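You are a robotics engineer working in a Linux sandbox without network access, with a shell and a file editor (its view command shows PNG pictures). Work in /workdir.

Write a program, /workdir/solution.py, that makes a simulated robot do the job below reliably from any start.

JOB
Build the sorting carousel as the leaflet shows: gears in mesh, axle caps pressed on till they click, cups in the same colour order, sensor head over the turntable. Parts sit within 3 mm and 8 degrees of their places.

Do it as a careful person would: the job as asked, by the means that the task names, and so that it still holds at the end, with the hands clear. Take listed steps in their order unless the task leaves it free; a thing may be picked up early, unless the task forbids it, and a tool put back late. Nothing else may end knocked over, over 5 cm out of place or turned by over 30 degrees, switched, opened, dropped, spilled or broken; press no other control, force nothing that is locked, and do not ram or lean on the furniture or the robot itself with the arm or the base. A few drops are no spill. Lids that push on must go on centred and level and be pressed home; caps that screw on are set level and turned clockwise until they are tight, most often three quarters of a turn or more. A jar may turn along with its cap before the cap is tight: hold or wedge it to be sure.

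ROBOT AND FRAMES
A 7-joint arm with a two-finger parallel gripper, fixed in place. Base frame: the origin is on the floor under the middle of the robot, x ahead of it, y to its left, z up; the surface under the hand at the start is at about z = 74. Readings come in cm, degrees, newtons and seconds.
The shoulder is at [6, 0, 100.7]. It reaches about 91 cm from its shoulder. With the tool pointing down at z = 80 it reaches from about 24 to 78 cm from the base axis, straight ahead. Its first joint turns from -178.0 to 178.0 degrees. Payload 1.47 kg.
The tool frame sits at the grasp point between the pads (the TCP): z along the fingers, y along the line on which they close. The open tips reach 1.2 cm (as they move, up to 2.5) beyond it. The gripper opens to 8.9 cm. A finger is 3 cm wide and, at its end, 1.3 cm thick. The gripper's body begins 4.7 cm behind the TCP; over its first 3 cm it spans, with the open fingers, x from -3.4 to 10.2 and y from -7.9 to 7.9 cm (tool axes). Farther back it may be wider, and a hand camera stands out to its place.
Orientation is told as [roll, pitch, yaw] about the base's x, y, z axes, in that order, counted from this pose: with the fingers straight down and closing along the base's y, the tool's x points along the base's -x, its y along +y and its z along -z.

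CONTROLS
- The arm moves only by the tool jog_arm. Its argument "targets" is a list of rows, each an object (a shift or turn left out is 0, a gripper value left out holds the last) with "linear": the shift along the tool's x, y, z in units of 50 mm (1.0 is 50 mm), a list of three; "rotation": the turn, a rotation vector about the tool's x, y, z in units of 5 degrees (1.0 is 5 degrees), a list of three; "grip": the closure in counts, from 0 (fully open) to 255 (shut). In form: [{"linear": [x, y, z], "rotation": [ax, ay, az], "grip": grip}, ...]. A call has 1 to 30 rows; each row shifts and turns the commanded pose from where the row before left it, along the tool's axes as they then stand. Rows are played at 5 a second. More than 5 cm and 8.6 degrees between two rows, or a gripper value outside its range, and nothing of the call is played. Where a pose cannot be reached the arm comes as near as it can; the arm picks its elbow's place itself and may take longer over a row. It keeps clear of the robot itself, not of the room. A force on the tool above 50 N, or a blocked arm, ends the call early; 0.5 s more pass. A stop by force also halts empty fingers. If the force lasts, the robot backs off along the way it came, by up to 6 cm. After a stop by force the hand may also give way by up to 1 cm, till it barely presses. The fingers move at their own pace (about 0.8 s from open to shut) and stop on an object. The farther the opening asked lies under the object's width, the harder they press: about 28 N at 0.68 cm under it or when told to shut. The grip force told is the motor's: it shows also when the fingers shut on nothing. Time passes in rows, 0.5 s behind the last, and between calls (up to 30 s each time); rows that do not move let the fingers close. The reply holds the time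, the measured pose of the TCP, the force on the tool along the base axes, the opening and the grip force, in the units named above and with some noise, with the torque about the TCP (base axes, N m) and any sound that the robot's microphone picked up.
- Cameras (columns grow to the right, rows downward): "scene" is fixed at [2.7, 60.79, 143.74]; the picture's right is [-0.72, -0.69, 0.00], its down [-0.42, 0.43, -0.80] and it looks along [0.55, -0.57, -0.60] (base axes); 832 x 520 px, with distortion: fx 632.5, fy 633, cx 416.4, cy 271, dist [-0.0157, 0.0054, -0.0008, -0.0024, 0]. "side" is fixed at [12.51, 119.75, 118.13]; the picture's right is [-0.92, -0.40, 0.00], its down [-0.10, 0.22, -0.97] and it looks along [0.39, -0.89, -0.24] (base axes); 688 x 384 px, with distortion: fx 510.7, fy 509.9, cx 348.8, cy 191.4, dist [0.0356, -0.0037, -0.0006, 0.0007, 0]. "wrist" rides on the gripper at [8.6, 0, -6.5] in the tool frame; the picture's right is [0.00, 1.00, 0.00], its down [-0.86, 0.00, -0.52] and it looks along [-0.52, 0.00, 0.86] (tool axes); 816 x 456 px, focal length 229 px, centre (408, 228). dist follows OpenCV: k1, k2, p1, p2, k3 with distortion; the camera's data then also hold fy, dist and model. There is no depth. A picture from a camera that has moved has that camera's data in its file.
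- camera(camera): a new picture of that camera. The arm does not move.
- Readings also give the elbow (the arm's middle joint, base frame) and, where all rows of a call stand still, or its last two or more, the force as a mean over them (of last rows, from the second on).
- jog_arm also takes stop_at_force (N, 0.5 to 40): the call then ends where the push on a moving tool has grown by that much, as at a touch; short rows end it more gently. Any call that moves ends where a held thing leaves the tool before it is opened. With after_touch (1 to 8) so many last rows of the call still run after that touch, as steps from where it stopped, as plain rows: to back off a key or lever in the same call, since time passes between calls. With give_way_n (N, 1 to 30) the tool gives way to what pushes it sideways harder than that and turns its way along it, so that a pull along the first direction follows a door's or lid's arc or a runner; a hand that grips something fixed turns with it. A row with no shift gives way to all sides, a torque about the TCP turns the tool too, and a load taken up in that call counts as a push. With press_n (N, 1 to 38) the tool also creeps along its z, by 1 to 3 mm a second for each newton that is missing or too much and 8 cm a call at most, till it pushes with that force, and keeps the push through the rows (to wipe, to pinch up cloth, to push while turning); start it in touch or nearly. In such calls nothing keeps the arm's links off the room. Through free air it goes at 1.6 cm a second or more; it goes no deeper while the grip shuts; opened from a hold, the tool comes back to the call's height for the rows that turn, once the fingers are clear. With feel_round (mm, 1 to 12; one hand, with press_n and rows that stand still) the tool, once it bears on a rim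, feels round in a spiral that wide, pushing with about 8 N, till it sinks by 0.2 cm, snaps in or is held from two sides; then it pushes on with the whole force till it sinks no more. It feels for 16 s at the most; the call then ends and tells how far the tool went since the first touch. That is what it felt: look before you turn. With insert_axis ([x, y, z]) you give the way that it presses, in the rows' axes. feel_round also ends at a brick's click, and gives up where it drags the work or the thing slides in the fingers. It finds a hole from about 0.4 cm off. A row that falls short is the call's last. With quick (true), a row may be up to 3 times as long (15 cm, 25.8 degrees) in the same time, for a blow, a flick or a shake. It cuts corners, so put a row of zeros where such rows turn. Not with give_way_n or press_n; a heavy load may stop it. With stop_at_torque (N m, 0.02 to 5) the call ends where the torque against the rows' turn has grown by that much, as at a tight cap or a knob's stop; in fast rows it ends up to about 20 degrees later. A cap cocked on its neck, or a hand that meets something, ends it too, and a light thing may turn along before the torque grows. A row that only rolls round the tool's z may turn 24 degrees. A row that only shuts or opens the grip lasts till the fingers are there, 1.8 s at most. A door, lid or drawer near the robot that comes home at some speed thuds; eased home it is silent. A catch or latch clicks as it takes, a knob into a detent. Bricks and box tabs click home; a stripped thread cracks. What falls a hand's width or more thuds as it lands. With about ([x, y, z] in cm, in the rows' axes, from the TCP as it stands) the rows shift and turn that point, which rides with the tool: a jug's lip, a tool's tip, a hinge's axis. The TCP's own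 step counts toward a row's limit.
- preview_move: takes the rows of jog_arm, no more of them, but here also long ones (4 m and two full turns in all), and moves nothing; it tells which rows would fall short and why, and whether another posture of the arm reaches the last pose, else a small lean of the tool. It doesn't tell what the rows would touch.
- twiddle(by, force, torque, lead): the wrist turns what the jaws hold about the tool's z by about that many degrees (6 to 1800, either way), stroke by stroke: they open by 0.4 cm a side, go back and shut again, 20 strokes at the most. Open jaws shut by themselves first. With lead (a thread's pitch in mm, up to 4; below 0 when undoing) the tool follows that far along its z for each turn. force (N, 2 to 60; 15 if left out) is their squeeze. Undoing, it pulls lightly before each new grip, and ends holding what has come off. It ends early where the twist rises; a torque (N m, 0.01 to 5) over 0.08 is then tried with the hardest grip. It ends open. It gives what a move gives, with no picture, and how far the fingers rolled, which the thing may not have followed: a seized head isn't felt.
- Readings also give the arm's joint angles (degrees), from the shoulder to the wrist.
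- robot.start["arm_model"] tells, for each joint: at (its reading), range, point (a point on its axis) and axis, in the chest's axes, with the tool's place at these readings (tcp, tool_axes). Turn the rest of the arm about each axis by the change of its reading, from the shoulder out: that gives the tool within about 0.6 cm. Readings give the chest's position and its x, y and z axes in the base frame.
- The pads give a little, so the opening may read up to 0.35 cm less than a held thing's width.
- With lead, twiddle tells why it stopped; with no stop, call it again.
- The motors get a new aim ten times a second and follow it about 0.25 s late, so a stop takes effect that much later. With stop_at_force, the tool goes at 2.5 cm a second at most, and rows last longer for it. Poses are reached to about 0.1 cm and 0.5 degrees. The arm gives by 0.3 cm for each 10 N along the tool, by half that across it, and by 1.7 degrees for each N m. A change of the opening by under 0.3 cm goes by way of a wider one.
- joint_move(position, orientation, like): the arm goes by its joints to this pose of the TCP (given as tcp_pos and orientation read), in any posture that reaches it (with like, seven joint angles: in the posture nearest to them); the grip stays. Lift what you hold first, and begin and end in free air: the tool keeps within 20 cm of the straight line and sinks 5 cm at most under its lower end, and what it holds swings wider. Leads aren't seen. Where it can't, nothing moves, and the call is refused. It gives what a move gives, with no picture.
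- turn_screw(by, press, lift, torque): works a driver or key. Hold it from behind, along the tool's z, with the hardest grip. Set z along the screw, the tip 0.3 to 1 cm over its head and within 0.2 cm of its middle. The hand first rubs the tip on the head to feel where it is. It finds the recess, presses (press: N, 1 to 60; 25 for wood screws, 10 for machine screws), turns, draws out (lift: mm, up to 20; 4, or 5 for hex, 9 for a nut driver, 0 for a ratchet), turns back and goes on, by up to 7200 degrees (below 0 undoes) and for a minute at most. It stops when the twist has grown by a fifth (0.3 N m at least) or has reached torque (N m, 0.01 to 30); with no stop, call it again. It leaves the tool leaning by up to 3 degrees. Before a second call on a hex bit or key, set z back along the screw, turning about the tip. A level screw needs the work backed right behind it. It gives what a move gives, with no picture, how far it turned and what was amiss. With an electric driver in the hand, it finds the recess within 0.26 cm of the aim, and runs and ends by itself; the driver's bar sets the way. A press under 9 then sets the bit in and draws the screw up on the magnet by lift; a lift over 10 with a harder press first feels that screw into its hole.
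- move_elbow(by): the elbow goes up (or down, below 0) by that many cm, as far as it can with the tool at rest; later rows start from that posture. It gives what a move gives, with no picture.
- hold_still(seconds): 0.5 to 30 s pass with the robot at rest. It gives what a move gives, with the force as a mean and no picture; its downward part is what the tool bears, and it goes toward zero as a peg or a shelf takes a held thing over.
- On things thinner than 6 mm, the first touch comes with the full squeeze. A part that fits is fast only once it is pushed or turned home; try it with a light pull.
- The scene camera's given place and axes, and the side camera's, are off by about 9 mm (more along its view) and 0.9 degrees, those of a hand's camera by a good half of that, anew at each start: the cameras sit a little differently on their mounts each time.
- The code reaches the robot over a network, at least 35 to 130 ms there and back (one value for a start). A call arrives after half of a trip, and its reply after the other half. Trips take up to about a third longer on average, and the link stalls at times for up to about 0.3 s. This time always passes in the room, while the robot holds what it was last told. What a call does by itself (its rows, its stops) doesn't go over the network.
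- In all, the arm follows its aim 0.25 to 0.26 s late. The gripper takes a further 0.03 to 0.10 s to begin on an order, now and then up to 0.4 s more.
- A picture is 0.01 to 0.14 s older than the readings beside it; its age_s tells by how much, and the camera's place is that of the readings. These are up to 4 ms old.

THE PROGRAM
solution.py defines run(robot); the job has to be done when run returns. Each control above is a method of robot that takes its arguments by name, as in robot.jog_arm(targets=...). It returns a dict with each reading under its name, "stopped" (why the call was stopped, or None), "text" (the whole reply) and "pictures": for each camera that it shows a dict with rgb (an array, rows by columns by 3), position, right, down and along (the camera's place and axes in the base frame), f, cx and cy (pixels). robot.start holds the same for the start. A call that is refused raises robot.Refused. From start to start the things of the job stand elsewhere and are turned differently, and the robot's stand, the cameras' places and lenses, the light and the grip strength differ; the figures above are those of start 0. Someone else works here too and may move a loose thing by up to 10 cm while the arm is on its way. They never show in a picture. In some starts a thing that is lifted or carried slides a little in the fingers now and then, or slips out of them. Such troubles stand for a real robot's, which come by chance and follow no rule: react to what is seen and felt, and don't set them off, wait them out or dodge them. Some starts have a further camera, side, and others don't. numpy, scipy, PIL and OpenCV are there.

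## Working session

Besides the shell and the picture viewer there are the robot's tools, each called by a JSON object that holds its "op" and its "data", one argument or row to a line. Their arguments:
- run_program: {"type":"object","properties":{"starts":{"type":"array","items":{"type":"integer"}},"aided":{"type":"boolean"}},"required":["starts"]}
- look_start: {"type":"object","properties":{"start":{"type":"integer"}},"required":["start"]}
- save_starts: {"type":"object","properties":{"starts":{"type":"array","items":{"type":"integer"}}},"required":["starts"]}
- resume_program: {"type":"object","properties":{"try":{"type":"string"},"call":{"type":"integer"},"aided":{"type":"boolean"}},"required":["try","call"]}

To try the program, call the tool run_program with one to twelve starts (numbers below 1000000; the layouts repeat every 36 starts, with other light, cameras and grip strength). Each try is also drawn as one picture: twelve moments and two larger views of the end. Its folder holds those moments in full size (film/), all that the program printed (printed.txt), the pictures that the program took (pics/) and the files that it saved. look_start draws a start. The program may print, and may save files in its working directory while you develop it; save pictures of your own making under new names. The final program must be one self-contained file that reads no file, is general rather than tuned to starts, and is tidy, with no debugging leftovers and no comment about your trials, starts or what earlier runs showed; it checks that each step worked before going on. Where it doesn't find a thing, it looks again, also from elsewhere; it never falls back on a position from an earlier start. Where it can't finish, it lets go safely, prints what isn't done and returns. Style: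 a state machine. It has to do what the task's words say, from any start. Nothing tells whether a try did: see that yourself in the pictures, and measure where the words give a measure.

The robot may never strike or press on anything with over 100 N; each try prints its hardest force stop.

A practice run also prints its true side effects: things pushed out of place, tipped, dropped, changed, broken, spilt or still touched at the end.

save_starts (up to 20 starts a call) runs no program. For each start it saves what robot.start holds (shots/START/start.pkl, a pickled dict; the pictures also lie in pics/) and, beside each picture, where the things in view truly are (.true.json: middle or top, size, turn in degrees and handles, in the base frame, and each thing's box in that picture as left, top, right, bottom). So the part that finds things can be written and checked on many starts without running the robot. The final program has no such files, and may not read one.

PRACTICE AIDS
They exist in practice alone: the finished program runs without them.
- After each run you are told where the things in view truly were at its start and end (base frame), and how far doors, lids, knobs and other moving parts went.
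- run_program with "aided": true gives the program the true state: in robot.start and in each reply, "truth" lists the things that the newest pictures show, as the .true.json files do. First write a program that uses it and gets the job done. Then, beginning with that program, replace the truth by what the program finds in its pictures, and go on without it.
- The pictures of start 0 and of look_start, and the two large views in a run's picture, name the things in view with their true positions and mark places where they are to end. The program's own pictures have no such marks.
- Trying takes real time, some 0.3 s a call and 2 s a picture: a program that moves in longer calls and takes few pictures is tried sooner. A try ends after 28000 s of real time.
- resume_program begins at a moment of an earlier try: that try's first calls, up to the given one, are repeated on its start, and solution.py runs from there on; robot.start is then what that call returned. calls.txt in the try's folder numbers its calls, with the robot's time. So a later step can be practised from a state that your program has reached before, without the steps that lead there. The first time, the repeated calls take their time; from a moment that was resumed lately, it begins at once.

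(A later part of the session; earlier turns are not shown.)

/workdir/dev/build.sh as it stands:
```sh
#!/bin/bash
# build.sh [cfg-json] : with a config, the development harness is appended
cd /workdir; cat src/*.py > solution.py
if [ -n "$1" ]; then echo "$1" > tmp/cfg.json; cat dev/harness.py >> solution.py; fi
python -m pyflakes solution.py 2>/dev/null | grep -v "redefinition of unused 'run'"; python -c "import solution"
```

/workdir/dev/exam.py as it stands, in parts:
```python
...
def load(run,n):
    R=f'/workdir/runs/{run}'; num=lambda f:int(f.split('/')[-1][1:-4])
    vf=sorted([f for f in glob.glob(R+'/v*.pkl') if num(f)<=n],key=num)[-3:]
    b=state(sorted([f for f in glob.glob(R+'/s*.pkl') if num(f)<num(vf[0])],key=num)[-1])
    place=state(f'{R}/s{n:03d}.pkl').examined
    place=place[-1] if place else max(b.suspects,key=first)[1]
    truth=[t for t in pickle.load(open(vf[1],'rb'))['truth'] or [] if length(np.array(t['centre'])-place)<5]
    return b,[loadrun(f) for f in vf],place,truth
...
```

```bash
cd /workdir && cat src/70_job.py
```

```text
# ---------------------------------------------------------------- the job, as a state machine

SURVEY = ((0, -24, 20), (-28, -22, 20), (-28, -2, 30), (0, -4, 30), (30, -2, 30), (30, -22, 20))
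TROUBLES_PER_STEP = 16


class Builder:
    """Each state is a method that does one thing, checks it and returns the next state.

    find_plate > calibrate > survey, then for each step of the leaflet
    next_step > inspect > choose > approach > pick > carry > insert > (snap, align) > release > check,
    and at last finish. Trouble leads to recover > (put_down) > search > scan > examine, and from there back to
    inspect, or by rescue > pick > put_down > search if the part has fallen over. Too much trouble leads to give_up.
    """

    def __init__(self, robot):
        self.arm = Arm(robot)
        self.guess = self.world = None
        self.step = self.part = self.grasp = self.seat = None
        self.drop, self.troubles, self.looks, self.aside = 0.0, 0, 0, False
        self.failed, self.lookouts, self.suspects, self.examined, self.reviewed = [], [], [], [], []

    # ------------------------------------------------------------ getting about

    def holding(self):
        return bool(self.grasp) and self.arm.grip == SHUT and abs(self.arm.opening + 0.1 - self.grasp.width) < 0.5

    def expect_holding(self):
        if not self.holding():
            raise Trouble('the part has left the fingers')

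    def lowest(self, tool):
        """The height of the lowest point of the hand and of what it holds."""
        points = hand_corners(min(self.arm.opening, 2.0))
        if self.holding():
            points = np.vstack([points, self.grasp.tool.inverse()(self.step.kind.shape.corners)])
        return tool(points)[:, 2].min()

    def aloft(self, tool):
        """This tool pose, raised if need be to pass over everything."""
        return tool.raised(max(0, self.world.ceiling - self.lowest(tool)))

    def regain_posture(self):
        """Takes a contorted arm high over the table's near edge, and unwinds it there."""
        arm, home = self.arm, self.world.plate((0, self.world.near_edge + 8, 30))
        arm.play(glide(arm.aim, Pose(arm.aim.R, np.r_[arm.aim.t[:2], home[2]]), 3))
        arm.play(glide(arm.aim, reaching(home, 0, 0), 3))
        with contextlib.suppress(arm.robot.Refused):
            arm.unwind(home)

    def travel(self, goal):
        """Goes up, across and down. If it lacks room on the way, the hand turns nearer to the plate, or else creeps."""
        arm = self.arm
        if arm.contorted and not self.holding():
            self.regain_posture()
        start, end = self.aloft(arm.aim), self.aloft(goal)
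        walls = self.world.surroundings()

        def room(poses):
            return min(clearance(pose, WIDEST / 2, walls) for pose in poses)

        across = glide(start, end)
        if room(across) < min(2.5, room([start, end]) - 0.3):
            middle = self.world.plate((0, -5, 0))
            vias = [pointing(np.r_[middle[:2], pose.t[2]], pose.R[:, 2], twist_of(pose)) for pose in (start, end)]
            across = max(across, glide(start, vias[0]) + glide(*vias) + glide(vias[1], end), key=room)
        up = glide(arm.aim, start) if start.t[2] > arm.aim.t[2] + 0.05 else []
        down = glide(end, goal) if end.t[2] > goal.t[2] + 0.05 else []
        way = up + [self.aloft(pose) for pose in across] + down
        tight = (room(way) < min(0.5, room(way[:1]) - 0.3)
                 or down and clearance(goal, arm.asked_opening, self.world.obstacles()) < 0.3)
        arm.follow(way, **({'stop_at_force': 10} if tight else {}))

    def let_go(self):
        """Opens the fingers a little, rises straight up and opens them wide."""
        arm = self.arm
        if self.grasp and arm.grip == SHUT:
            arm.set_opening(self.grasp.width + RELEASE_ROOM)
        arm.move(self.aloft(arm.aim), 2.5)
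        arm.set_opening(WIDEST)

    def lookout(self, place, twist=0, back=5):
        """A tool pose low over a place, which leans or rises as far as the reach and the room make it.

        The farther it stands back, the more squarely the camera looks down.
        """
        planner, options = Planner(self.world), []
        for lean, rise in itertools.product((0, 15, 30, 45), (0, 6, 14)):
            tool = back_off(reaching(place, lean, twist), max(7, self.world.ceiling - place[2]) + rise)
            tool = self.aloft(tool.moved(-back * tool.R[:, 0]))
            options.append((planner.cost(tool, WIDEST) + lean / 20 + rise / 4, tool))
        return min(options, key=first)[1]

    def three_sides(self, place):
        """Three lookouts over a place, as far apart as a clear view allows."""
        tools = [self.lookout(place, twist + self.variation / 2, 0) for twist in np.linspace(-110, 110, 9)]
        clear = [tool for tool in tools if not self.world.hides(place, (tool @ self.arm.mount).t)]
        tools = clear if len(clear) >= 3 else tools
        return tools[0], tools[len(tools) // 2], tools[-1]

    def look_from(self, tool):
        self.arm.ask_opening(WIDEST)
        self.travel(tool)
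        return self.arm.look()

    @property
    def variation(self):
        """A twist of the hand that makes each new try look from another side."""
        return 35 * ((self.troubles + 1) % 3 - 1)

    def kinds_left(self):
        return list({step.kind: None for step in STEPS if step.name not in self.world.built})

    def candidates(self):
        return [part for part in self.world.loose if part.kind is self.step.kind]

    # ------------------------------------------------------------ getting to know the place

    def find_plate(self):
        """Looks for the plate in the first picture, and failing that from other places."""
        arm = self.arm
        self.guess = None if self.troubles else find_plate(arm.view_of(arm.robot.start['pictures']['wrist']))
        arm.unwind(arm.pose.t)
        for direction in (0, 35, -35, 70, -70):
            if not self.guess:
                arm.move(viewpoint(SHOULDER + 45 * toward(direction + 7 * self.troubles), 35, height=30))
                self.guess = find_plate(arm.look())
        if not self.guess:
            raise Trouble('the plate is not to be found')
        return self.calibrate

    def calibrate(self):
        """Measures the plate, and how the camera sits on the hand, from five sides."""
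        arm, views = self.arm, []
        place = self.guess.t - (3 + self.troubles) * toward(heading(self.guess.t - SHOULDER))
        for lean, twist, height in ((30, 0, 17), (0, 130, 15), (10, 60, 19), (10, -60, 19), (0, -130, 15)):
            arm.move(viewpoint(place, lean, twist, height))
            views.append(arm.look())
        fit, mount = calibrate(views, self.guess)
        if fit.match < 0.6:
            raise Trouble('the pictures of the plate do not agree')
        arm.mount = mount
        self.world = World(fit.pose, table_colour_around(views, fit.pose))
        for view in views:
            self.world.note(view, (), np.inf)
        return self.survey

    def survey(self):
        """Looks over the whole table."""
        for x, y, lean in SURVEY:
            self.arm.move(viewpoint(self.world.plate((x, y, 0)), lean))
            self.world.note(self.arm.look(), self.kinds_left(), np.inf)
        return self.next_step

    # ------------------------------------------------------------ one part

    def next_step(self):
        self.step = next((step for step in STEPS if step.name not in self.world.built), None)
        self.part, self.grasp, self.troubles, self.failed = None, None, 0, []
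        return self.inspect if self.step else self.finish

    def inspect(self):
        """Measures the turn of the parts that the next one has to engage."""
        world, unseen = self.world, list(self.step.mates)
        for twist in (0, 70, -70):
            view = unseen and self.look_from(self.lookout(world.built[unseen[0]].middle, twist))
            for name in tuple(unseen):
                mate = world.built[name]
                fit = fit_turn(view, mate, world.assembly(but=mate))
                if fit.match > 0.4:
                    world.turn_built(name, wrap(fit.pose.yaw - mate.pose.yaw, mate.kind.period))
                    unseen.remove(name)
        if unseen:
            raise Trouble(f'the {unseen[0]} is not to be seen in its place')
        return self.choose

    def choose(self):
        """Chooses a part that was seen clearly. Those next to the plate go first, while there is room."""
        if not self.candidates():
            return self.search
        self.part = max(self.candidates(),
                        key=lambda part: min(part.sureness, 0.75) - self.world.off_plate(part.middle) / 200)
        self.looks, self.aside = 0, False
        return self.approach

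    def plan_pick(self):
        """Chooses the grasp, with a view to the part's seat or to setting the part aside. Gives the tool's pose.

        A part is set aside first if it has fallen over, or if no one grasp both takes it and seats it.
        """
        planner, kind = Planner(self.world, self.part), self.step.kind
        plans = [] if self.aside else [planner.fetching(self.step, self.part, self.arm.aim, self.failed)]
        if self.aside or plans[0][0] > Planner.HOPELESS:
            plans.append(planner.picking(self.part, [*grasps(kind), *waist_grasps(kind)],
                                         lambda grasp: setting(kind, grasp)[0] + Planner.HOPELESS * (not self.aside),
                                         self.arm.aim, self.failed))
            self.aside = min(plans, key=first) is plans[-1]
        cost, self.part.pose, self.grasp = min(plans, key=first)
        if cost > 7 * Planner.HOPELESS:
            raise Trouble('the part is out of reach')
        return self.part.pose @ self.grasp.tool

    def over(self, tool):
        """The pose from which to look at a part, and to go down to it."""
        return back_off(tool, max(4, TABLE + 5.2 - tool(hand_corners(2.0))[:, 2].min()))

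    def approach(self):
        """Goes over the part and measures it closely."""
        arm, world = self.arm, self.world
        arm.tidy_elbow()
        tool = self.plan_pick()
        arm.ask_opening(self.grasp.width + PICK_ROOM)
        self.travel(self.over(tool))
        view = arm.look()
        masks = world.note(view, self.kinds_left())
        part = min(self.candidates(), default=None, key=lambda part: length(part.middle - self.part.middle))
        if not part or length(part.middle - self.part.middle) > 3:
            return self.choose
        fit = fit_resting(view, part.kind, part.pose, world.assembly())
        self.part, part.pose, part.sureness = part, fit.pose, judge(view, masks, part.kind, fit)
        if part.sureness < 0.42:
            world.loose.remove(part)
            self.failed.append(tool)
            raise Trouble('the part is not clear to see')
        over, self.looks = self.over(self.plan_pick()), self.looks + 1
        elsewhere = length(over.t - arm.aim.t) > 1.5 or length(turn_between(over.R, arm.aim.R)) > 25
        if elsewhere and self.looks < 3:
            return self.approach
        if elsewhere:
            self.travel(over)
        return self.pick

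    def pick(self):
        """Goes down gently, shuts the fingers and checks the width of what they hold."""
        arm, part = self.arm, self.part
        tool = part.pose @ self.grasp.tool
        self.failed.append(tool)
        arm.ask_opening(self.grasp.width + PICK_ROOM)
        arm.move(above(tool, 3.9), 1.5)
        if not arm.creep(tool, 8, 0.5):
            raise Trouble('the fingers met something')
        arm.settle(tool, 0.1)
        arm.set_opening(0)
        if abs(arm.opening + 0.15 - self.grasp.width) > 0.35:
            raise Trouble('nothing of the right width is between the fingers')
        self.failed.pop()
        self.grasp.tool = part.pose.inverse() @ tool.moved((arm.pose.t - tool.t) @ tool.R * (1, 0, 1) @ tool.R.T)
        self.world.take(part)
        self.looks = 0
        return self.put_down if self.aside else self.carry

    def carry(self):
        """Takes the part over its seat, and looks whether it has slid in the fingers.

        The mast, seen nearly end on, is left to be felt into its socket.
        """
        arm, step, grasp = self.arm, self.step, self.grasp
        cost, self.seat, self.drop = Planner(self.world).placing(step, step.seats(self.world), grasp)
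        if self.looks and cost > Planner.HOPELESS:
            raise Trouble('the part has slid too far in the fingers')
        self.travel(self.aloft(self.seat @ grasp.tool))
        self.expect_holding()
        if step.kind.name == 'mast':
            return self.insert
        view = arm.look()
        still, slid = fit_held(view, step.kind, grasp.tool.inverse(), arm.opening)
        before, now = view.tool @ grasp.tool.inverse(), slid.pose
        shift = now(step.kind.shape.middle) - before(step.kind.shape.middle)
        across, swing = length(np.cross(shift, unit(now.t - view.camera.t))), length(turn_between(before.R, now.R))
        if slid.match < max(still.match + 0.12, 0.45) or across < 0.15 and swing < 4 or self.looks == 3:
            return self.insert
        grasp.tool = now.inverse() @ view.tool
        self.looks += 1
        return self.carry

    def gap(self):
        """How far the held part is above its seat."""
        return (self.arm.pose @ self.grasp.tool.inverse()).t[2] - self.seat.t[2]

    def insert(self):
        """Lowers the part gently onto its seat, and feels for the way where it catches."""
        arm, step = self.arm, self.step
        tool = self.seat @ self.grasp.tool
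        home = self.drop + (0.35 if step.kind.name == 'cap' else 0.2)
        arm.move(tool.raised(step.entry + 0.45), 1.5)
        arm.settle(tool.raised(step.entry + 0.45))
        for force in (7, 11):
            if self.gap() > home and self.holding():
                arm.creep(arm.aim.raised(self.drop - 0.2 - self.gap()), force)
        for _ in range(3):
            if self.gap() > home + 0.2 and self.holding():
                arm.feel_in()
        self.expect_holding()
        if self.gap() > home + 0.2 or length((arm.pose.t - tool.t)[:2]) > 0.6 and 'turntable' not in step.mates:
            raise Trouble('the part does not go home')
        if step.kind.name == 'cap':
            return self.snap
        return self.align if 'turntable' in (step.name, *step.mates) else self.release

    def snap(self):
        """Presses a cap on, a little harder each time, till it is heard to snap."""
        arm = self.arm
        for _ in range(12):
            if 'snap' not in arm.heard and arm.force[2] < 28 and self.gap() > -0.4 and self.holding():
                arm.play([arm.aim.raised(-0.1 * k) for k in (1, 2, 2)])
        snapped = 'snap' in arm.heard
        arm.ease()
        if not snapped:
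            raise Trouble('the cap did not snap on')
        return self.release

    def align(self):
        """Turns the turntable, by its hub or by the cup just set in, to stand as in the leaflet."""
        arm, world = self.arm, self.world
        axle = world.built['large gear'].pose.t

        def off_square(pose):
            yaw = pose.yaw if self.step.name == 'turntable' else heading(pose.t - axle) - 45
            return wrap(world.plate.yaw - yaw, 90)

        angle = off_square(arm.pose @ self.grasp.tool.inverse())
        if abs(angle) > 2.5:
            arm.ease()
            arm.play([arm.aim.turned((0, 0, part), axle) for part in np.linspace(0, angle, 12)], stop_at_torque=0.5)
        angle = off_square(self.seat) - off_square(arm.pose @ self.grasp.tool.inverse())
        self.seat = self.seat.turned((0, 0, angle), axle)
        if 'turntable' in world.built:
            world.turn_built('turntable', angle)
        return self.release

    def release(self):
        self.world.built[self.step.name] = Part(self.step.kind, self.seat)
        self.let_go()
        return self.check

    def check(self):
        """Looks, if need be from several sides, whether the part sits on its seat."""
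        step, world = self.step, self.world
        placed = world.built[step.name]
        for twist in (None, 0, 70, -70):
            view = self.arm.look() if twist is None else self.look_from(self.lookout(placed.middle, twist))
            seated, *raised = [fit_seated(view, step, self.seat, height, world.assembly(but=placed))
                               for height in (0, 0.5, 1.0)]
            high = max(raised, key=lambda fit: fit.match)
            if high.match > max(seated.match + 0.25, 0.6) and high.pose.t[2] > self.seat.t[2] + 0.4:
                break
            if seated.match > 0.45 or step.kind.name == 'cap':
                placed.pose = self.seat @ standing(0, 0, 0, seated.numbers[5])
                return self.next_step
        del world.built[step.name]
        raise Trouble('the part is not to be seen on its seat')

    def finish(self):
        """Takes the hand well clear and looks once more at the cups and the sensor head, which no cap holds."""
        world = self.world
        view = self.look_from(viewpoint(world.plate((0, -12, 0)), 25, height=20))
        for step in (step for step in STEPS if step.name.endswith(('cup', 'head'))):
            placed = world.built[step.name]
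            fit = fit_seated(view, step, placed.pose, 0, world.assembly(but=placed))
            if fit.match < 0.4 and step.name not in self.reviewed:
                self.reviewed.append(step.name)
                self.step, self.seat = step, placed.pose
                return self.check
        print('The carousel is built.')

    # ------------------------------------------------------------ when something goes wrong

    def advance(self, state):
        """Runs one state and returns the next."""
        try:
            return state()
        except (Trouble, self.arm.robot.Refused) as trouble:
            print(f'{self.step.name if self.step else "getting ready"}: {trouble}')
            self.troubles += 1
            return self.recover if self.troubles < TROUBLES_PER_STEP else self.give_up

    def recover(self):
        """Frees the hand, and goes on from what is known."""
        if not self.world:
            return self.find_plate
        if self.holding():
            if self.arm.contorted:
                self.regain_posture()
            return self.put_down
        self.let_go()
        if not self.step:
            return self.finish if self.world.built else self.survey
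        if self.step.name in self.world.built:
            return self.check
        return self.inspect if not self.part and self.candidates() else self.search

    def put_down(self):
        """Sets the part on a free spot, to take it anew."""
        tool = Planner(self.world).parking(self.step, self.grasp)
        self.travel(self.aloft(tool))
        self.expect_holding()
        self.arm.move(tool.raised(3), 2.5)
        self.arm.creep(tool.raised(-0.05), 4, 0.5)
        self.let_go()
        self.troubles += 1
        return self.search if self.troubles < TROUBLES_PER_STEP else self.give_up

    def search(self):
        """Lists where to look for the part: below the hand, where it last lay, and all over, each time differently."""
        world, twist = self.world, self.variation
        places = [self.arm.pose.t]
        if self.part:
            world.take(self.part)
            places.append(self.part.middle)
        self.lookouts = [self.lookout(np.r_[place[:2], TABLE], twist) for place in places]
        shift = 6 * toward(140 * self.troubles + 180)
        self.lookouts += [viewpoint(world.plate((x, y, 0) + shift), lean, twist, 15) for x, y, lean in SURVEY]
        self.grasp, self.suspects, self.examined = None, [], []
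        return self.scan

    def scan(self):
        """Goes on looking till something is likely to be the part. What is less likely is examined at the end."""
        self.suspects = [(score, place) for score, place in self.suspects
                         if all(length(place - old) > 2 for old in self.examined) and len(self.examined) < 6]
        if any(score > 0.7 or not self.lookouts for score, _ in self.suspects):
            return self.examine
        if self.lookouts:
            self.suspects += self.world.suspects(self.look_from(self.lookouts.pop(0)), self.step.kind)
            return self.scan
        if self.candidates():
            return self.inspect
        raise Trouble('the part is not to be found')

    def examine(self):
        """Measures from three sides whether the part is at a suspected place, and how it lies there.

        It is rescued if it has fallen over or onto something, or if it could not be taken where it lies.
        """
        world, kind, (_, place) = self.world, self.step.kind, max(self.suspects, key=first)
        self.examined.append(place)
        part = world.measure([self.look_from(tool) for tool in self.three_sides(place)], kind, place)
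        if part.sureness < 0.4:
            return self.scan
        seat = min(self.step.seats(world), key=lambda seat: length(turn_between(seat.R, part.pose.R)))
        if length(seat.t - part.pose.t) < 0.3 and length(turn_between(seat.R, part.pose.R)) < 20 and kind.name != 'cap':
            world.built[self.step.name] = Part(kind, seat)
            return self.next_step
        settled = kind.settled(part.pose)
        fallen = kind.askew(part.pose.R) > 10 or part.middle[2] > settled(kind.shape.middle)[2] + 0.25
        self.part, self.aside = part, fallen or any(length((tool.t - part.middle)[:2]) < 2 for tool in self.failed)
        if self.aside:
            return self.rescue
        part.pose = settled
        world.loose.append(part)
        return self.inspect

    def rescue(self):
        """Goes over a part just measured, to take it to a free spot."""
        tool = self.plan_pick()
        self.arm.ask_opening(self.grasp.width + PICK_ROOM)
        self.travel(above(tool, 5))
        return self.pick

    def give_up(self):
        """Sets down what is held, takes the hand clear and tells what is not done."""
        for action in (self.put_down,) * self.holding() + (self.let_go,) * bool(self.world):
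            try:
                action()
            except (Trouble, self.arm.robot.Refused) as trouble:
                print(f'while giving up: {trouble}')
        built = self.world.built if self.world else ()
        print('Not done:', ', '.join(step.name for step in STEPS if step.name not in built) or 'the last look')


def run(robot):
    builder = Builder(robot)
    state = builder.find_plate
    while state:
        state = builder.advance(state)
```

```bash
cd /workdir && dev/build.sh && wc -l solution.py && tail -8 solution.py && python -m pyflakes solution.py 2>&1 | head; grep -n -i -E "open\(|pickle|truth|debug|TODO|start [0-9]" solution.py | head; rm -rf tmp/src_025; cp -r src tmp/src_025; cp solution.py tmp/solution_025.py
```

```text
1979 solution.py
        print('Not done:', ', '.join(step.name for step in STEPS if step.name not in built) or 'the last look')


def run(robot):
    builder = Builder(robot)
    state = builder.find_plate
    while state:
        state = builder.advance(state)
python3.13: No module named pyflakes
```

{"op": "run_program", "data": {
  "starts": [18,23]
}}

```text
start 18: the program ran to its end; ended at 939 s after 369 calls; force stops 0; side effects: none; picture: runs/025_start18/film.png
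truly, at the start (base frame, cm): large gear middle [72.6, -30.2, 75.9], turned -32.0 degrees; medium gear middle [66.6, -56.4, 74.5], turned -74.0 degrees; small gear middle [50.0, -26.6, 74.5], turned 144.0 degrees; pinion middle [68.0, -44.4, 75.9], turned 73.0 degrees; brass bush middle [40.5, 7.3, 74.7], turned -161.0 degrees; brass bush middle [52.2, -15.9, 74.7], turned -50.0 degrees; brass bush middle [62.7, -37.1, 74.7], turned -55.0 degrees; brass bush middle [58.4, -32.3, 74.7], turned -38.0 degrees; turntable middle [68.4, 18.8, 75.5], turned -100.0 degrees; red sorting cup middle [51.9, -0.5, 75.2], turned -25.0 degrees; green sorting cup middle [44.4, 12.7, 75.2], turned 89.0 degrees; blue sorting cup middle [45.1, 28.2, 75.2], turned -53.0 degrees; yellow sorting cup middle [56.1, 26.0, 75.2], turned -27.0 degrees; crank handle middle [54.6, -39.4, 75.8], turned -3.0 degrees; square mast middle [42.7, -37.7, 74.7], turned 15.0 degrees; sensor head middle [45.6, -53.0, 75.2], turned -177.0 degrees
truly, at the end (base frame, cm): large gear middle [66.0, -6.8, 78.3], turned -90.0 degrees; medium gear middle [64.0, -13.0, 76.9], turned 54.0 degrees; small gear middle [67.0, -16.4, 76.9], turned 106.0 degrees; pinion middle [65.2, -19.7, 78.3], turned -2.0 degrees; brass bush middle [65.2, -19.7, 75.7], turned 136.0 degrees; brass bush middle [66.0, -6.8, 75.7], turned -144.0 degrees; brass bush middle [67.0, -16.4, 75.7], turned -41.0 degrees; brass bush middle [64.0, -13.0, 75.7], turned 11.0 degrees; turntable middle [66.0, -6.8, 80.8], turned 180.0 degrees; red sorting cup middle [69.1, -9.8, 81.0], turned -101.0 degrees; green sorting cup middle [69.1, -3.8, 81.0], turned 119.0 degrees; blue sorting cup middle [63.0, -3.8, 81.0], turned -127.0 degrees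; yellow sorting cup middle [63.0, -9.8, 81.0], turned -7.0 degrees; crank handle middle [63.8, -19.6, 81.1], turned 178.0 degrees; square mast middle [66.0, 1.6, 80.1], turned 180.0 degrees; sensor head middle [66.0, -0.7, 84.5], turned -90.0 degrees
cap for the large gear: the arm did not get there (stopped in row 18: the held thing left the tool; the commanded pose is now the measured one)
mast: the arm did not get there (None)
The carousel is built.

start 23: the program ran to its end; ended at 783 s after 337 calls; force stops 0; side effects: none; picture: runs/025_start23/film.png
truly, at the start (base frame, cm): large gear middle [47.9, -18.3, 75.9], turned 167.0 degrees; medium gear middle [48.1, -39.4, 74.5], turned 20.0 degrees; small gear middle [60.3, -54.9, 74.5], turned -11.0 degrees; pinion middle [37.0, -16.9, 75.9], turned 80.0 degrees; brass bush middle [54.2, -31.1, 74.7], turned 19.0 degrees; brass bush middle [48.5, -7.9, 74.7], turned -165.0 degrees; brass bush middle [73.2, 2.0, 74.7], turned 23.0 degrees; brass bush middle [46.4, -46.4, 74.7], turned 87.0 degrees; turntable middle [70.8, 19.2, 75.5], turned -14.0 degrees; red sorting cup middle [42.4, 23.9, 75.2], turned -113.0 degrees; green sorting cup middle [35.7, -7.3, 75.2], turned 176.0 degrees; blue sorting cup middle [46.4, 6.6, 75.2], turned 70.0 degrees; yellow sorting cup middle [44.7, -1.2, 75.2], turned -162.0 degrees; crank handle middle [45.1, -31.5, 75.8], turned -98.0 degrees; square mast middle [40.5, -35.3, 74.7], turned 8.0 degrees; sensor head middle [60.6, -30.2, 75.2], turned 91.0 degrees
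truly, at the end (base frame, cm): large gear middle [61.0, -6.8, 78.3], turned 2.0 degrees; medium gear middle [59.0, -13.0, 76.9], turned -39.0 degrees; small gear middle [62.0, -16.4, 76.9], turned -70.0 degrees; pinion middle [60.3, -19.7, 78.3], turned -7.0 degrees; brass bush middle [62.0, -16.4, 75.7], turned 54.0 degrees; brass bush middle [59.0, -13.0, 75.7], turned 162.0 degrees; brass bush middle [61.0, -6.8, 75.7], turned -32.0 degrees; brass bush middle [60.2, -19.7, 75.7], turned 92.0 degrees; turntable middle [61.0, -6.8, 80.8], turned -89.0 degrees; red sorting cup middle [64.2, -9.9, 81.0], turned 156.0 degrees; green sorting cup middle [64.0, -3.7, 81.0], turned 87.0 degrees; blue sorting cup middle [58.0, -3.9, 81.0], turned 11.0 degrees; yellow sorting cup middle [58.0, -9.9, 81.0], turned -116.0 degrees; crank handle middle [58.8, -19.6, 81.1], turned 173.0 degrees; square mast middle [61.0, 1.6, 80.1], turned 180.0 degrees; sensor head middle [61.0, -0.7, 84.5], turned -90.0 degrees
The carousel is built.
```

View /workdir/runs/025_start18/film.png

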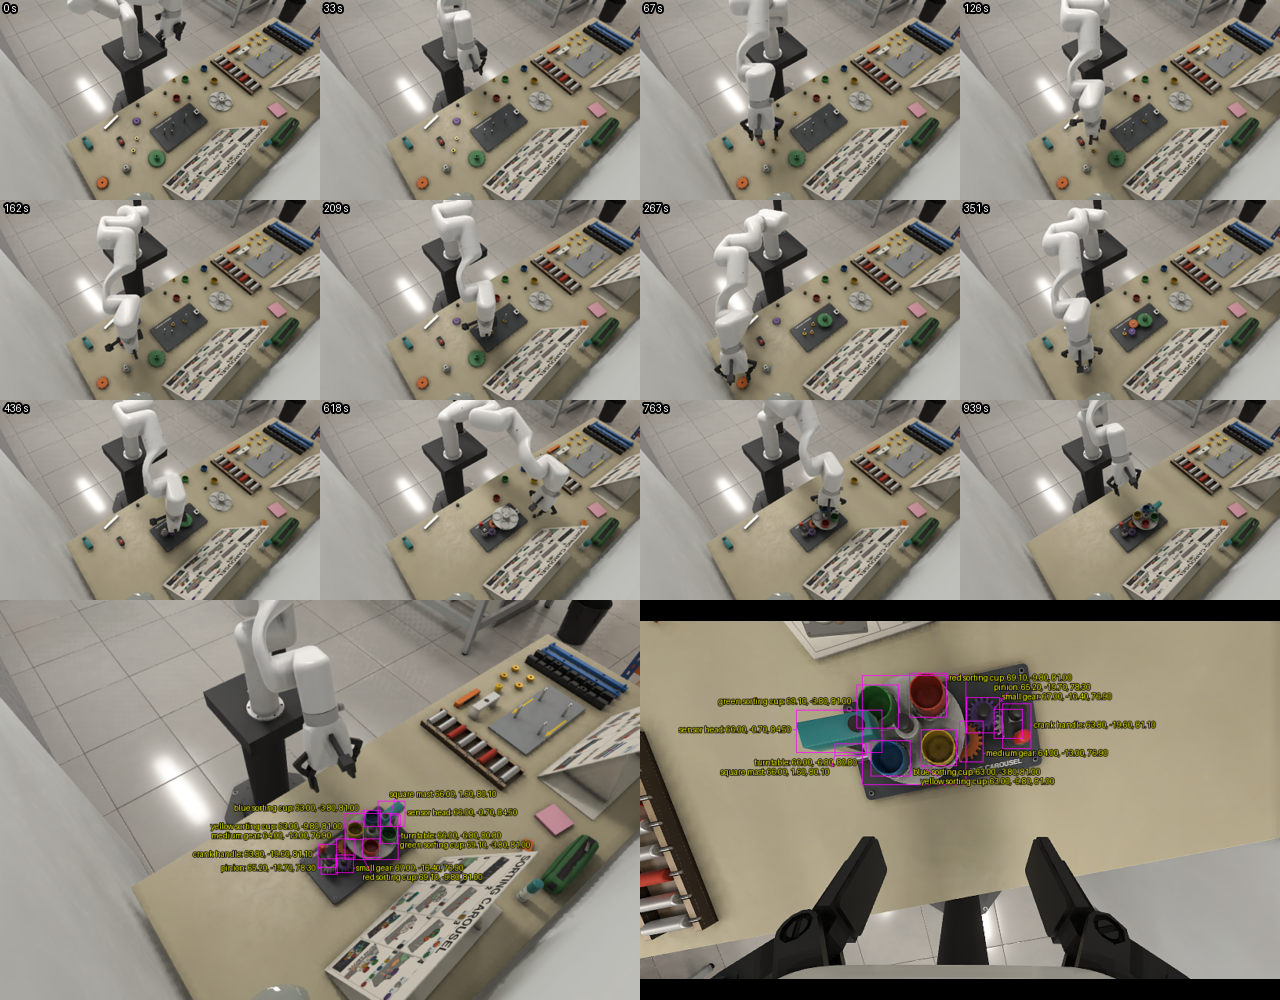

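```bash
cd /workdir; ls runs/025_start18 | head; ls runs/025_start18/pics | wc -l; tail -60 runs/025_start18/calls.txt | cut -c1-220
```

```text
calls.txt
film
film.png
pics
printed.txt
solution.py
190
310 776.4 s camera
311 780.3 s jog_arm
312 782.9 s jog_arm
313 784.5 s jog_arm
314 788.8 s jog_arm
315 788.8 s camera
316 792.1 s jog_arm
317 793.1 s jog_arm
318 794.9 s jog_arm
319 795.9 s jog_arm
320 797.4 s jog_arm
321 798.6 s jog_arm
322 798.6 s camera
323 807.9 s jog_arm
324 813.7 s jog_arm
325 814.9 s jog_arm
326 816.3 s jog_arm
327 823.1 s jog_arm
328 825.7 s jog_arm
329 825.8 s camera
330 837.8 s jog_arm
331 837.9 s camera
332 846.3 s jog_arm
333 846.4 s camera
334 850.9 s jog_arm
335 850.9 s camera
336 855.4 s jog_arm
337 855.5 s camera
338 877.1 s jog_arm
339 877.2 s camera
340 880.1 s jog_arm
341 882.7 s jog_arm
342 883.9 s jog_arm
343 890.7 s jog_arm
344 891.8 s jog_arm
345 894.0 s jog_arm
346 895.0 s jog_arm
347 897.8 s jog_arm
348 899.1 s jog_arm
349 901.1 s jog_arm
350 902.5 s jog_arm
351 902.5 s camera
352 908.9 s jog_arm
353 908.9 s camera
354 912.2 s jog_arm
355 914.8 s jog_arm
356 915.7 s jog_arm
357 916.9 s jog_arm
358 922.0 s jog_arm
359 922.1 s camera
360 924.9 s jog_arm
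361 925.8 s jog_arm
362 926.8 s jog_arm
363 929.4 s jog_arm
364 930.3 s jog_arm
365 931.7 s jog_arm
366 933.1 s jog_arm
367 933.1 s camera
368 939.1 s jog_arm
369 939.1 s camera
```

```bash
cd /workdir && ls runs/025_start18/pics | tail -50 | tr '\n' ' '; echo; python - <<'E'
import json,glob,numpy as np
fs=sorted(glob.glob('runs/025_start18/pics/*wrist.json'))
for f in fs[-14:]:
    d=json.load(open(f)); print(f[-14:], np.round(d['position'],1), np.round(d['along'],2), np.round(d['right'],2))
E
cat dev/mont.py | head -30
```

```text
311_wrist.json 311_wrist.png 318_wrist.json 318_wrist.png 320_wrist.json 320_wrist.png 322_wrist.json 322_wrist.png 328_wrist.json 328_wrist.png 334_wrist.json 334_wrist.png 336_wrist.json 336_wrist.png 338_wrist.json 338_wrist.png 343_wrist.json 343_wrist.png 350_wrist.json 350_wrist.png 352_wrist.json 352_wrist.png 354_wrist.json 354_wrist.png 359_wrist.json 359_wrist.png 366_wrist.json 366_wrist.png 374_wrist.json 374_wrist.png 376_wrist.json 376_wrist.png 378_wrist.json 378_wrist.png 381_wrist.json 381_wrist.png 383_wrist.json 383_wrist.png 385_wrist.json 385_wrist.png 398_wrist.json 398_wrist.png 400_wrist.json 400_wrist.png 406_wrist.json 406_wrist.png 414_wrist.json 414_wrist.png 416_wrist.json 416_wrist.png 
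354_wrist.json [63.7 30.3 88.2] [-0.45 -0.26 -0.86] [ 0.5  -0.87 -0.  ]
359_wrist.json [69.3 -3.7 95. ] [-0.37 -0.36 -0.86] [ 0.7  -0.71 -0.  ]
366_wrist.json [69.1 -3.7 94.1] [-0.37 -0.36 -0.86] [ 0.7  -0.71 -0.  ]
374_wrist.json [ 58.6 -24.9  94.2] [-0.27  0.44 -0.85] [-0.85 -0.53 -0.  ]
376_wrist.json [ 43.3 -41.5  94.2] [-0.08  0.51 -0.86] [-0.99 -0.16 -0.  ]
378_wrist.json [ 48.2 -29.8  94.2] [-0.35 -0.38 -0.86] [ 0.74 -0.68  0.  ]
381_wrist.json [ 46.4 -43.8  94.2] [-0.24  0.46 -0.86] [-0.89 -0.46 -0.  ]
383_wrist.json [ 33.8 -37.3  94.2] [ 0.52  0.07 -0.85] [-0.13  0.99 -0.  ]
385_wrist.json [ 41.5 -32.7  92.6] [ 0.06 -0.23 -0.97] [-0.97 -0.25  0.  ]
398_wrist.json [66.  14.8 88.9] [-0.   -0.97 -0.24] [ 1. -0.  0.]
400_wrist.json [ 55.5 -52.5  88.2] [-0.52 -0.03 -0.86] [ 0.05 -1.   -0.  ]
406_wrist.json [66.3  9.5 96.2] [-0.   -0.52 -0.86] [ 1. -0. -0.]
414_wrist.json [66.1  9.6 96. ] [-0.   -0.52 -0.86] [ 1. -0. -0.]
416_wrist.json [ 59.1 -11.4 103.4] [-0.11  0.03 -0.99] [-0.2  -0.98 -0.  ]
import cv2,numpy as np,sys
def mont(files,out,cols=2,crop=None,scale=1.0,flip=False,label=True):
    ims=[]
    for f in files:
        im=cv2.imread(f) if isinstance(f,str) else f
        if crop: im=im[crop[1]:crop[3],crop[0]:crop[2]]
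        if flip: im=im[::-1,::-1]
        im=cv2.resize(im,None,fx=scale,fy=scale,interpolation=cv2.INTER_CUBIC if scale>=1 else cv2.INTER_AREA)
        if label and isinstance(f,str): cv2.putText(im,f.split('/')[-1][:-4],(3,14),0,0.5,(0,0,255),1)
        ims.append(im)
    while len(ims)%cols: ims.append(np.zeros_like(ims[0]))
    cv2.imwrite(out,np.vstack([np.hstack(ims[i:i+cols]) for i in range(0,len(ims),cols)]))
```

{"op": "run_program", "data": {
  "starts": [24,25,26,27]
}}

```text
start 24: the program ran to its end; ended at 1071 s after 430 calls; force stops 0; side effects: none; picture: runs/026_start24/film.png
truly, at the start (base frame, cm): large gear middle [52.7, -36.2, 75.9], turned 153.0 degrees; medium gear middle [74.7, -40.2, 74.5], turned -57.0 degrees; small gear middle [58.9, -19.6, 74.5], turned 163.0 degrees; pinion middle [70.2, -27.2, 75.9], turned -23.0 degrees; brass bush middle [56.0, -5.9, 74.7], turned 53.0 degrees; brass bush middle [80.9, 4.5, 74.7], turned -143.0 degrees; brass bush middle [58.8, 15.0, 74.7], turned -111.0 degrees; brass bush middle [81.3, 13.3, 74.7], turned -112.0 degrees; turntable middle [65.3, 38.5, 75.5], turned 179.0 degrees; red sorting cup middle [51.6, 11.5, 75.2], turned -119.0 degrees; green sorting cup middle [56.0, 0.3, 75.2], turned -178.0 degrees; blue sorting cup middle [53.2, 33.3, 75.2], turned 65.0 degrees; yellow sorting cup middle [53.1, 45.3, 75.2], turned -177.0 degrees; crank handle middle [76.9, -15.6, 75.8], turned -21.0 degrees; square mast middle [50.2, -23.3, 74.7], turned 0.0 degrees; sensor head middle [51.2, -12.0, 75.2], turned -150.0 degrees
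truly, at the end (base frame, cm): large gear middle [71.0, 8.2, 78.3], turned -2.0 degrees; medium gear middle [69.0, 2.0, 76.9], turned 54.0 degrees; small gear middle [72.0, -1.4, 76.9], turned 131.0 degrees; pinion middle [70.2, -4.7, 78.3], turned -4.0 degrees; brass bush middle [70.3, -4.7, 75.7], turned 39.0 degrees; brass bush middle [71.0, 8.2, 75.7], turned 137.0 degrees; brass bush middle [72.0, -1.4, 75.7], turned 39.0 degrees; brass bush middle [69.0, 2.0, 75.7], turned -4.0 degrees; turntable middle [71.0, 8.2, 80.8], turned 89.0 degrees; red sorting cup middle [74.1, 5.1, 81.0], turned -29.0 degrees; green sorting cup middle [74.2, 11.2, 81.0], turned -133.0 degrees; blue sorting cup middle [68.0, 11.2, 81.0], turned -10.0 degrees; yellow sorting cup middle [68.0, 5.2, 81.0], turned -148.0 degrees; crank handle middle [68.8, -4.7, 81.1], turned 176.0 degrees; square mast middle [71.0, 16.6, 80.1], turned 0.0 degrees; sensor head middle [71.0, 14.3, 84.5], turned -90.0 degrees
medium gear: nothing of the right width is between the fingers
pinion: the arm did not get there (stopped in row 9: the held thing left the tool; the commanded pose is now the measured one)
The carousel is built.

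start 25: the program ran to its end; ended at 1057 s after 409 calls; force stops 0; side effects: none; picture: runs/026_start25/film.png
truly, at the start (base frame, cm): large gear middle [58.3, 26.2, 75.9], turned -70.0 degrees; medium gear middle [61.9, 14.3, 74.5], turned -54.0 degrees; small gear middle [42.4, 16.2, 74.5], turned -164.0 degrees; pinion middle [55.2, 9.3, 75.9], turned -161.0 degrees; brass bush middle [47.9, 7.3, 74.7], turned 108.0 degrees; brass bush middle [38.9, 20.5, 74.7], turned 38.0 degrees; brass bush middle [24.1, 24.8, 74.7], turned 59.0 degrees; brass bush middle [55.1, -7.3, 74.7], turned 6.0 degrees; turntable middle [23.3, 71.2, 75.5], turned -73.0 degrees; red sorting cup middle [9.0, 47.3, 75.2], turned 139.0 degrees; green sorting cup middle [7.1, 60.9, 75.2], turned 158.0 degrees; blue sorting cup middle [0.4, 43.4, 75.2], turned 143.0 degrees; yellow sorting cup middle [35.6, 57.5, 75.2], turned -131.0 degrees; crank handle middle [21.2, 33.4, 75.8], turned -159.0 degrees; square mast middle [40.9, 4.2, 74.7], turned 49.0 degrees; sensor head middle [64.7, 4.0, 75.2], turned 118.0 degrees
truly, at the end (base frame, cm): large gear middle [37.3, 41.9, 78.3], turned -45.0 degrees; medium gear middle [40.3, 36.1, 76.9], turned -101.0 degrees; small gear middle [44.8, 35.8, 76.9], turned 153.0 degrees; pinion middle [45.9, 32.2, 78.3], turned 41.0 degrees; brass bush middle [44.8, 35.8, 75.7], turned 134.0 degrees; brass bush middle [37.4, 41.9, 75.7], turned 32.0 degrees; brass bush middle [40.3, 36.1, 75.7], turned 63.0 degrees; brass bush middle [45.9, 32.2, 75.7], turned 31.0 degrees; turntable middle [37.4, 41.9, 80.8], turned -47.0 degrees; red sorting cup middle [41.7, 41.8, 81.0], turned 5.0 degrees; green sorting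 cup middle [37.5, 46.2, 81.0], turned 172.0 degrees; blue sorting cup middle [33.1, 42.0, 81.0], turned 51.0 degrees; yellow sorting cup middle [37.2, 37.6, 81.0], turned -103.0 degrees; crank handle middle [44.8, 31.3, 81.1], turned -139.0 degrees; square mast middle [31.3, 47.9, 80.1], turned -135.0 degrees; sensor head middle [32.9, 46.3, 84.5], turned -45.0 degrees
bush for the large gear: nothing of the right width is between the fingers
bush for the pinion: the arm did not get there (stopped in row 15: the held thing left the tool; the commanded pose is now the measured one)
crank: the part is not clear to see
crank: the arm did not get there (stopped in row 13: the held thing left the tool; the commanded pose is now the measured one)
The carousel is built.

start 26: the program ran to its end; ended at 853 s after 403 calls; force stops 0; side effects: none; picture: runs/026_start26/film.png
truly, at the start (base frame, cm): large gear middle [72.6, -16.7, 75.9], turned -100.0 degrees; medium gear middle [67.8, -27.8, 74.5], turned 67.0 degrees; small gear middle [56.1, -29.1, 74.5], turned 75.0 degrees; pinion middle [72.5, -40.1, 75.9], turned 41.0 degrees; brass bush middle [47.1, 23.5, 74.7], turned -116.0 degrees; brass bush middle [49.3, -16.4, 74.7], turned -69.0 degrees; brass bush middle [51.2, 13.6, 74.7], turned 71.0 degrees; brass bush middle [77.8, 10.0, 74.7], turned 152.0 degrees; turntable middle [68.5, 37.1, 75.5], turned 54.0 degrees; red sorting cup middle [47.8, 41.7, 75.2], turned 11.0 degrees; green sorting cup middle [44.1, 13.4, 75.2], turned -57.0 degrees; blue sorting cup middle [44.5, 28.8, 75.2], turned 167.0 degrees; yellow sorting cup middle [54.0, 26.2, 75.2], turned -158.0 degrees; crank handle middle [49.6, 3.0, 75.8], turned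 120.0 degrees; square mast middle [43.6, -11.3, 74.7], turned -9.0 degrees; sensor head middle [56.1, -39.5, 75.2], turned -140.0 degrees
truly, at the end (base frame, cm): large gear middle [66.0, 8.2, 78.3], turned -88.0 degrees; medium gear middle [64.0, 2.0, 76.9], turned -4.0 degrees; small gear middle [67.0, -1.4, 76.9], turned 44.0 degrees; pinion middle [65.3, -4.7, 78.3], turned 94.0 degrees; brass bush middle [65.3, -4.7, 75.7], turned -160.0 degrees; brass bush middle [67.0, -1.4, 75.7], turned -116.0 degrees; brass bush middle [64.0, 2.0, 75.7], turned -15.0 degrees; brass bush middle [66.0, 8.2, 75.7], turned -154.0 degrees; turntable middle [66.0, 8.2, 80.8], turned 92.0 degrees; red sorting cup middle [69.1, 5.2, 81.0], turned -79.0 degrees; green sorting cup middle [68.9, 11.3, 81.0], turned -26.0 degrees; blue sorting cup middle [62.9, 11.1, 81.0], turned 78.0 degrees; yellow sorting cup middle [63.1, 5.1, 81.0], turned -142.0 degrees; crank handle middle [63.8, -4.9, 81.1], turned -176.0 degrees; square mast middle [66.0, 16.6, 80.1], turned 180.0 degrees; sensor head middle [66.0, 14.3, 84.5], turned -90.0 degrees
The carousel is built.

start 27: the program ran to its end; ended at 825 s after 373 calls; force stops 0; side effects: none; picture: runs/026_start27/film.png
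truly, at the start (base frame, cm): large gear middle [65.0, -13.7, 75.9], turned 147.0 degrees; medium gear middle [67.1, -28.8, 74.5], turned -112.0 degrees; small gear middle [56.1, -25.1, 74.5], turned -178.0 degrees; pinion middle [53.2, -12.6, 75.9], turned -39.0 degrees; brass bush middle [45.4, -18.1, 74.7], turned -50.0 degrees; brass bush middle [47.0, 11.1, 74.7], turned -163.0 degrees; brass bush middle [51.0, 18.0, 74.7], turned -51.0 degrees; brass bush middle [41.5, -31.5, 74.7], turned 119.0 degrees; turntable middle [62.5, 37.3, 75.5], turned -133.0 degrees; red sorting cup middle [46.7, 44.0, 75.2], turned -63.0 degrees; green sorting cup middle [39.0, 22.2, 75.2], turned 16.0 degrees; blue sorting cup middle [49.6, 6.1, 75.2], turned 167.0 degrees; yellow sorting cup middle [48.5, 27.9, 75.2], turned 144.0 degrees; crank handle middle [40.2, -2.1, 75.8], turned 39.0 degrees; square mast middle [40.1, -16.4, 74.7], turned -13.0 degrees; sensor head middle [48.6, -36.2, 75.2], turned 73.0 degrees
truly, at the end (base frame, cm): large gear middle [61.0, 13.2, 78.3], turned 0.0 degrees; medium gear middle [59.0, 7.0, 76.9], turned 178.0 degrees; small gear middle [62.0, 3.6, 76.9], turned 153.0 degrees; pinion middle [60.2, 0.3, 78.3], turned -5.0 degrees; brass bush middle [62.0, 3.6, 75.7], turned -18.0 degrees; brass bush middle [59.0, 7.0, 75.7], turned 161.0 degrees; brass bush middle [61.0, 13.2, 75.7], turned -110.0 degrees; brass bush middle [60.2, 0.3, 75.7], turned 163.0 degrees; turntable middle [61.0, 13.2, 80.8], turned -179.0 degrees; red sorting cup middle [64.1, 10.2, 81.0], turned -151.0 degrees; green sorting cup middle [64.0, 16.4, 81.0], turned 48.0 degrees; blue sorting cup middle [58.0, 16.1, 81.0], turned 110.0 degrees; yellow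 sorting cup middle [58.0, 10.2, 81.0], turned 144.0 degrees; crank handle middle [58.8, 0.4, 81.1], turned 175.0 degrees; square mast middle [61.0, 21.7, 80.1], turned 180.0 degrees; sensor head middle [61.0, 19.4, 84.5], turned -90.0 degrees
The carousel is built.
```

View /workdir/runs/026_start25/film.png

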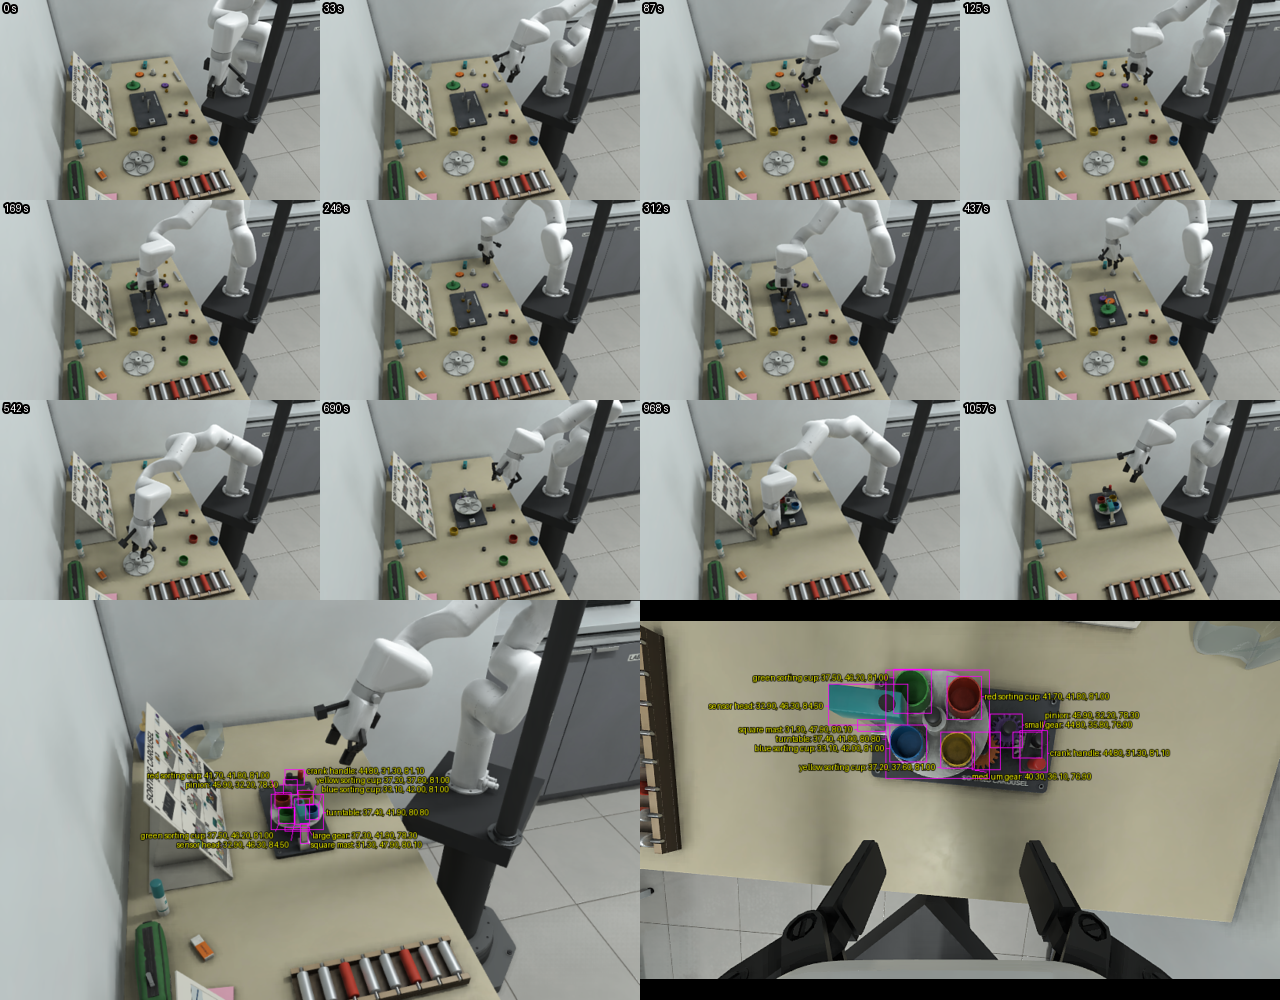

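```bash
cd /workdir; ls runs/026_start24/film; for s in 24 25 26 27; do ls runs/026_start$s/pics/*wrist.png | tail -1; done; grep -c . runs/026_start24/calls.txt; head -5 runs/026_start24/calls.txt; grep -i -c snap runs/026_start24/*.txt
```

```text
00_0s.png
01_37s.png
02_87s.png
03_128s.png
04_167s.png
05_209s.png
06_303s.png
07_398s.png
08_531s.png
09_663s.png
10_925s.png
11_1071s.png
runs/026_start24/pics/478_wrist.png
runs/026_start25/pics/458_wrist.png
runs/026_start26/pics/451_wrist.png
runs/026_start27/pics/418_wrist.png
430
1 3.9 s joint_move
2 7.9 s jog_arm
3 8.0 s camera
4 10.9 s jog_arm
5 11.0 s camera
runs/026_start24/calls.txt:0
runs/026_start24/printed.txt:0
```

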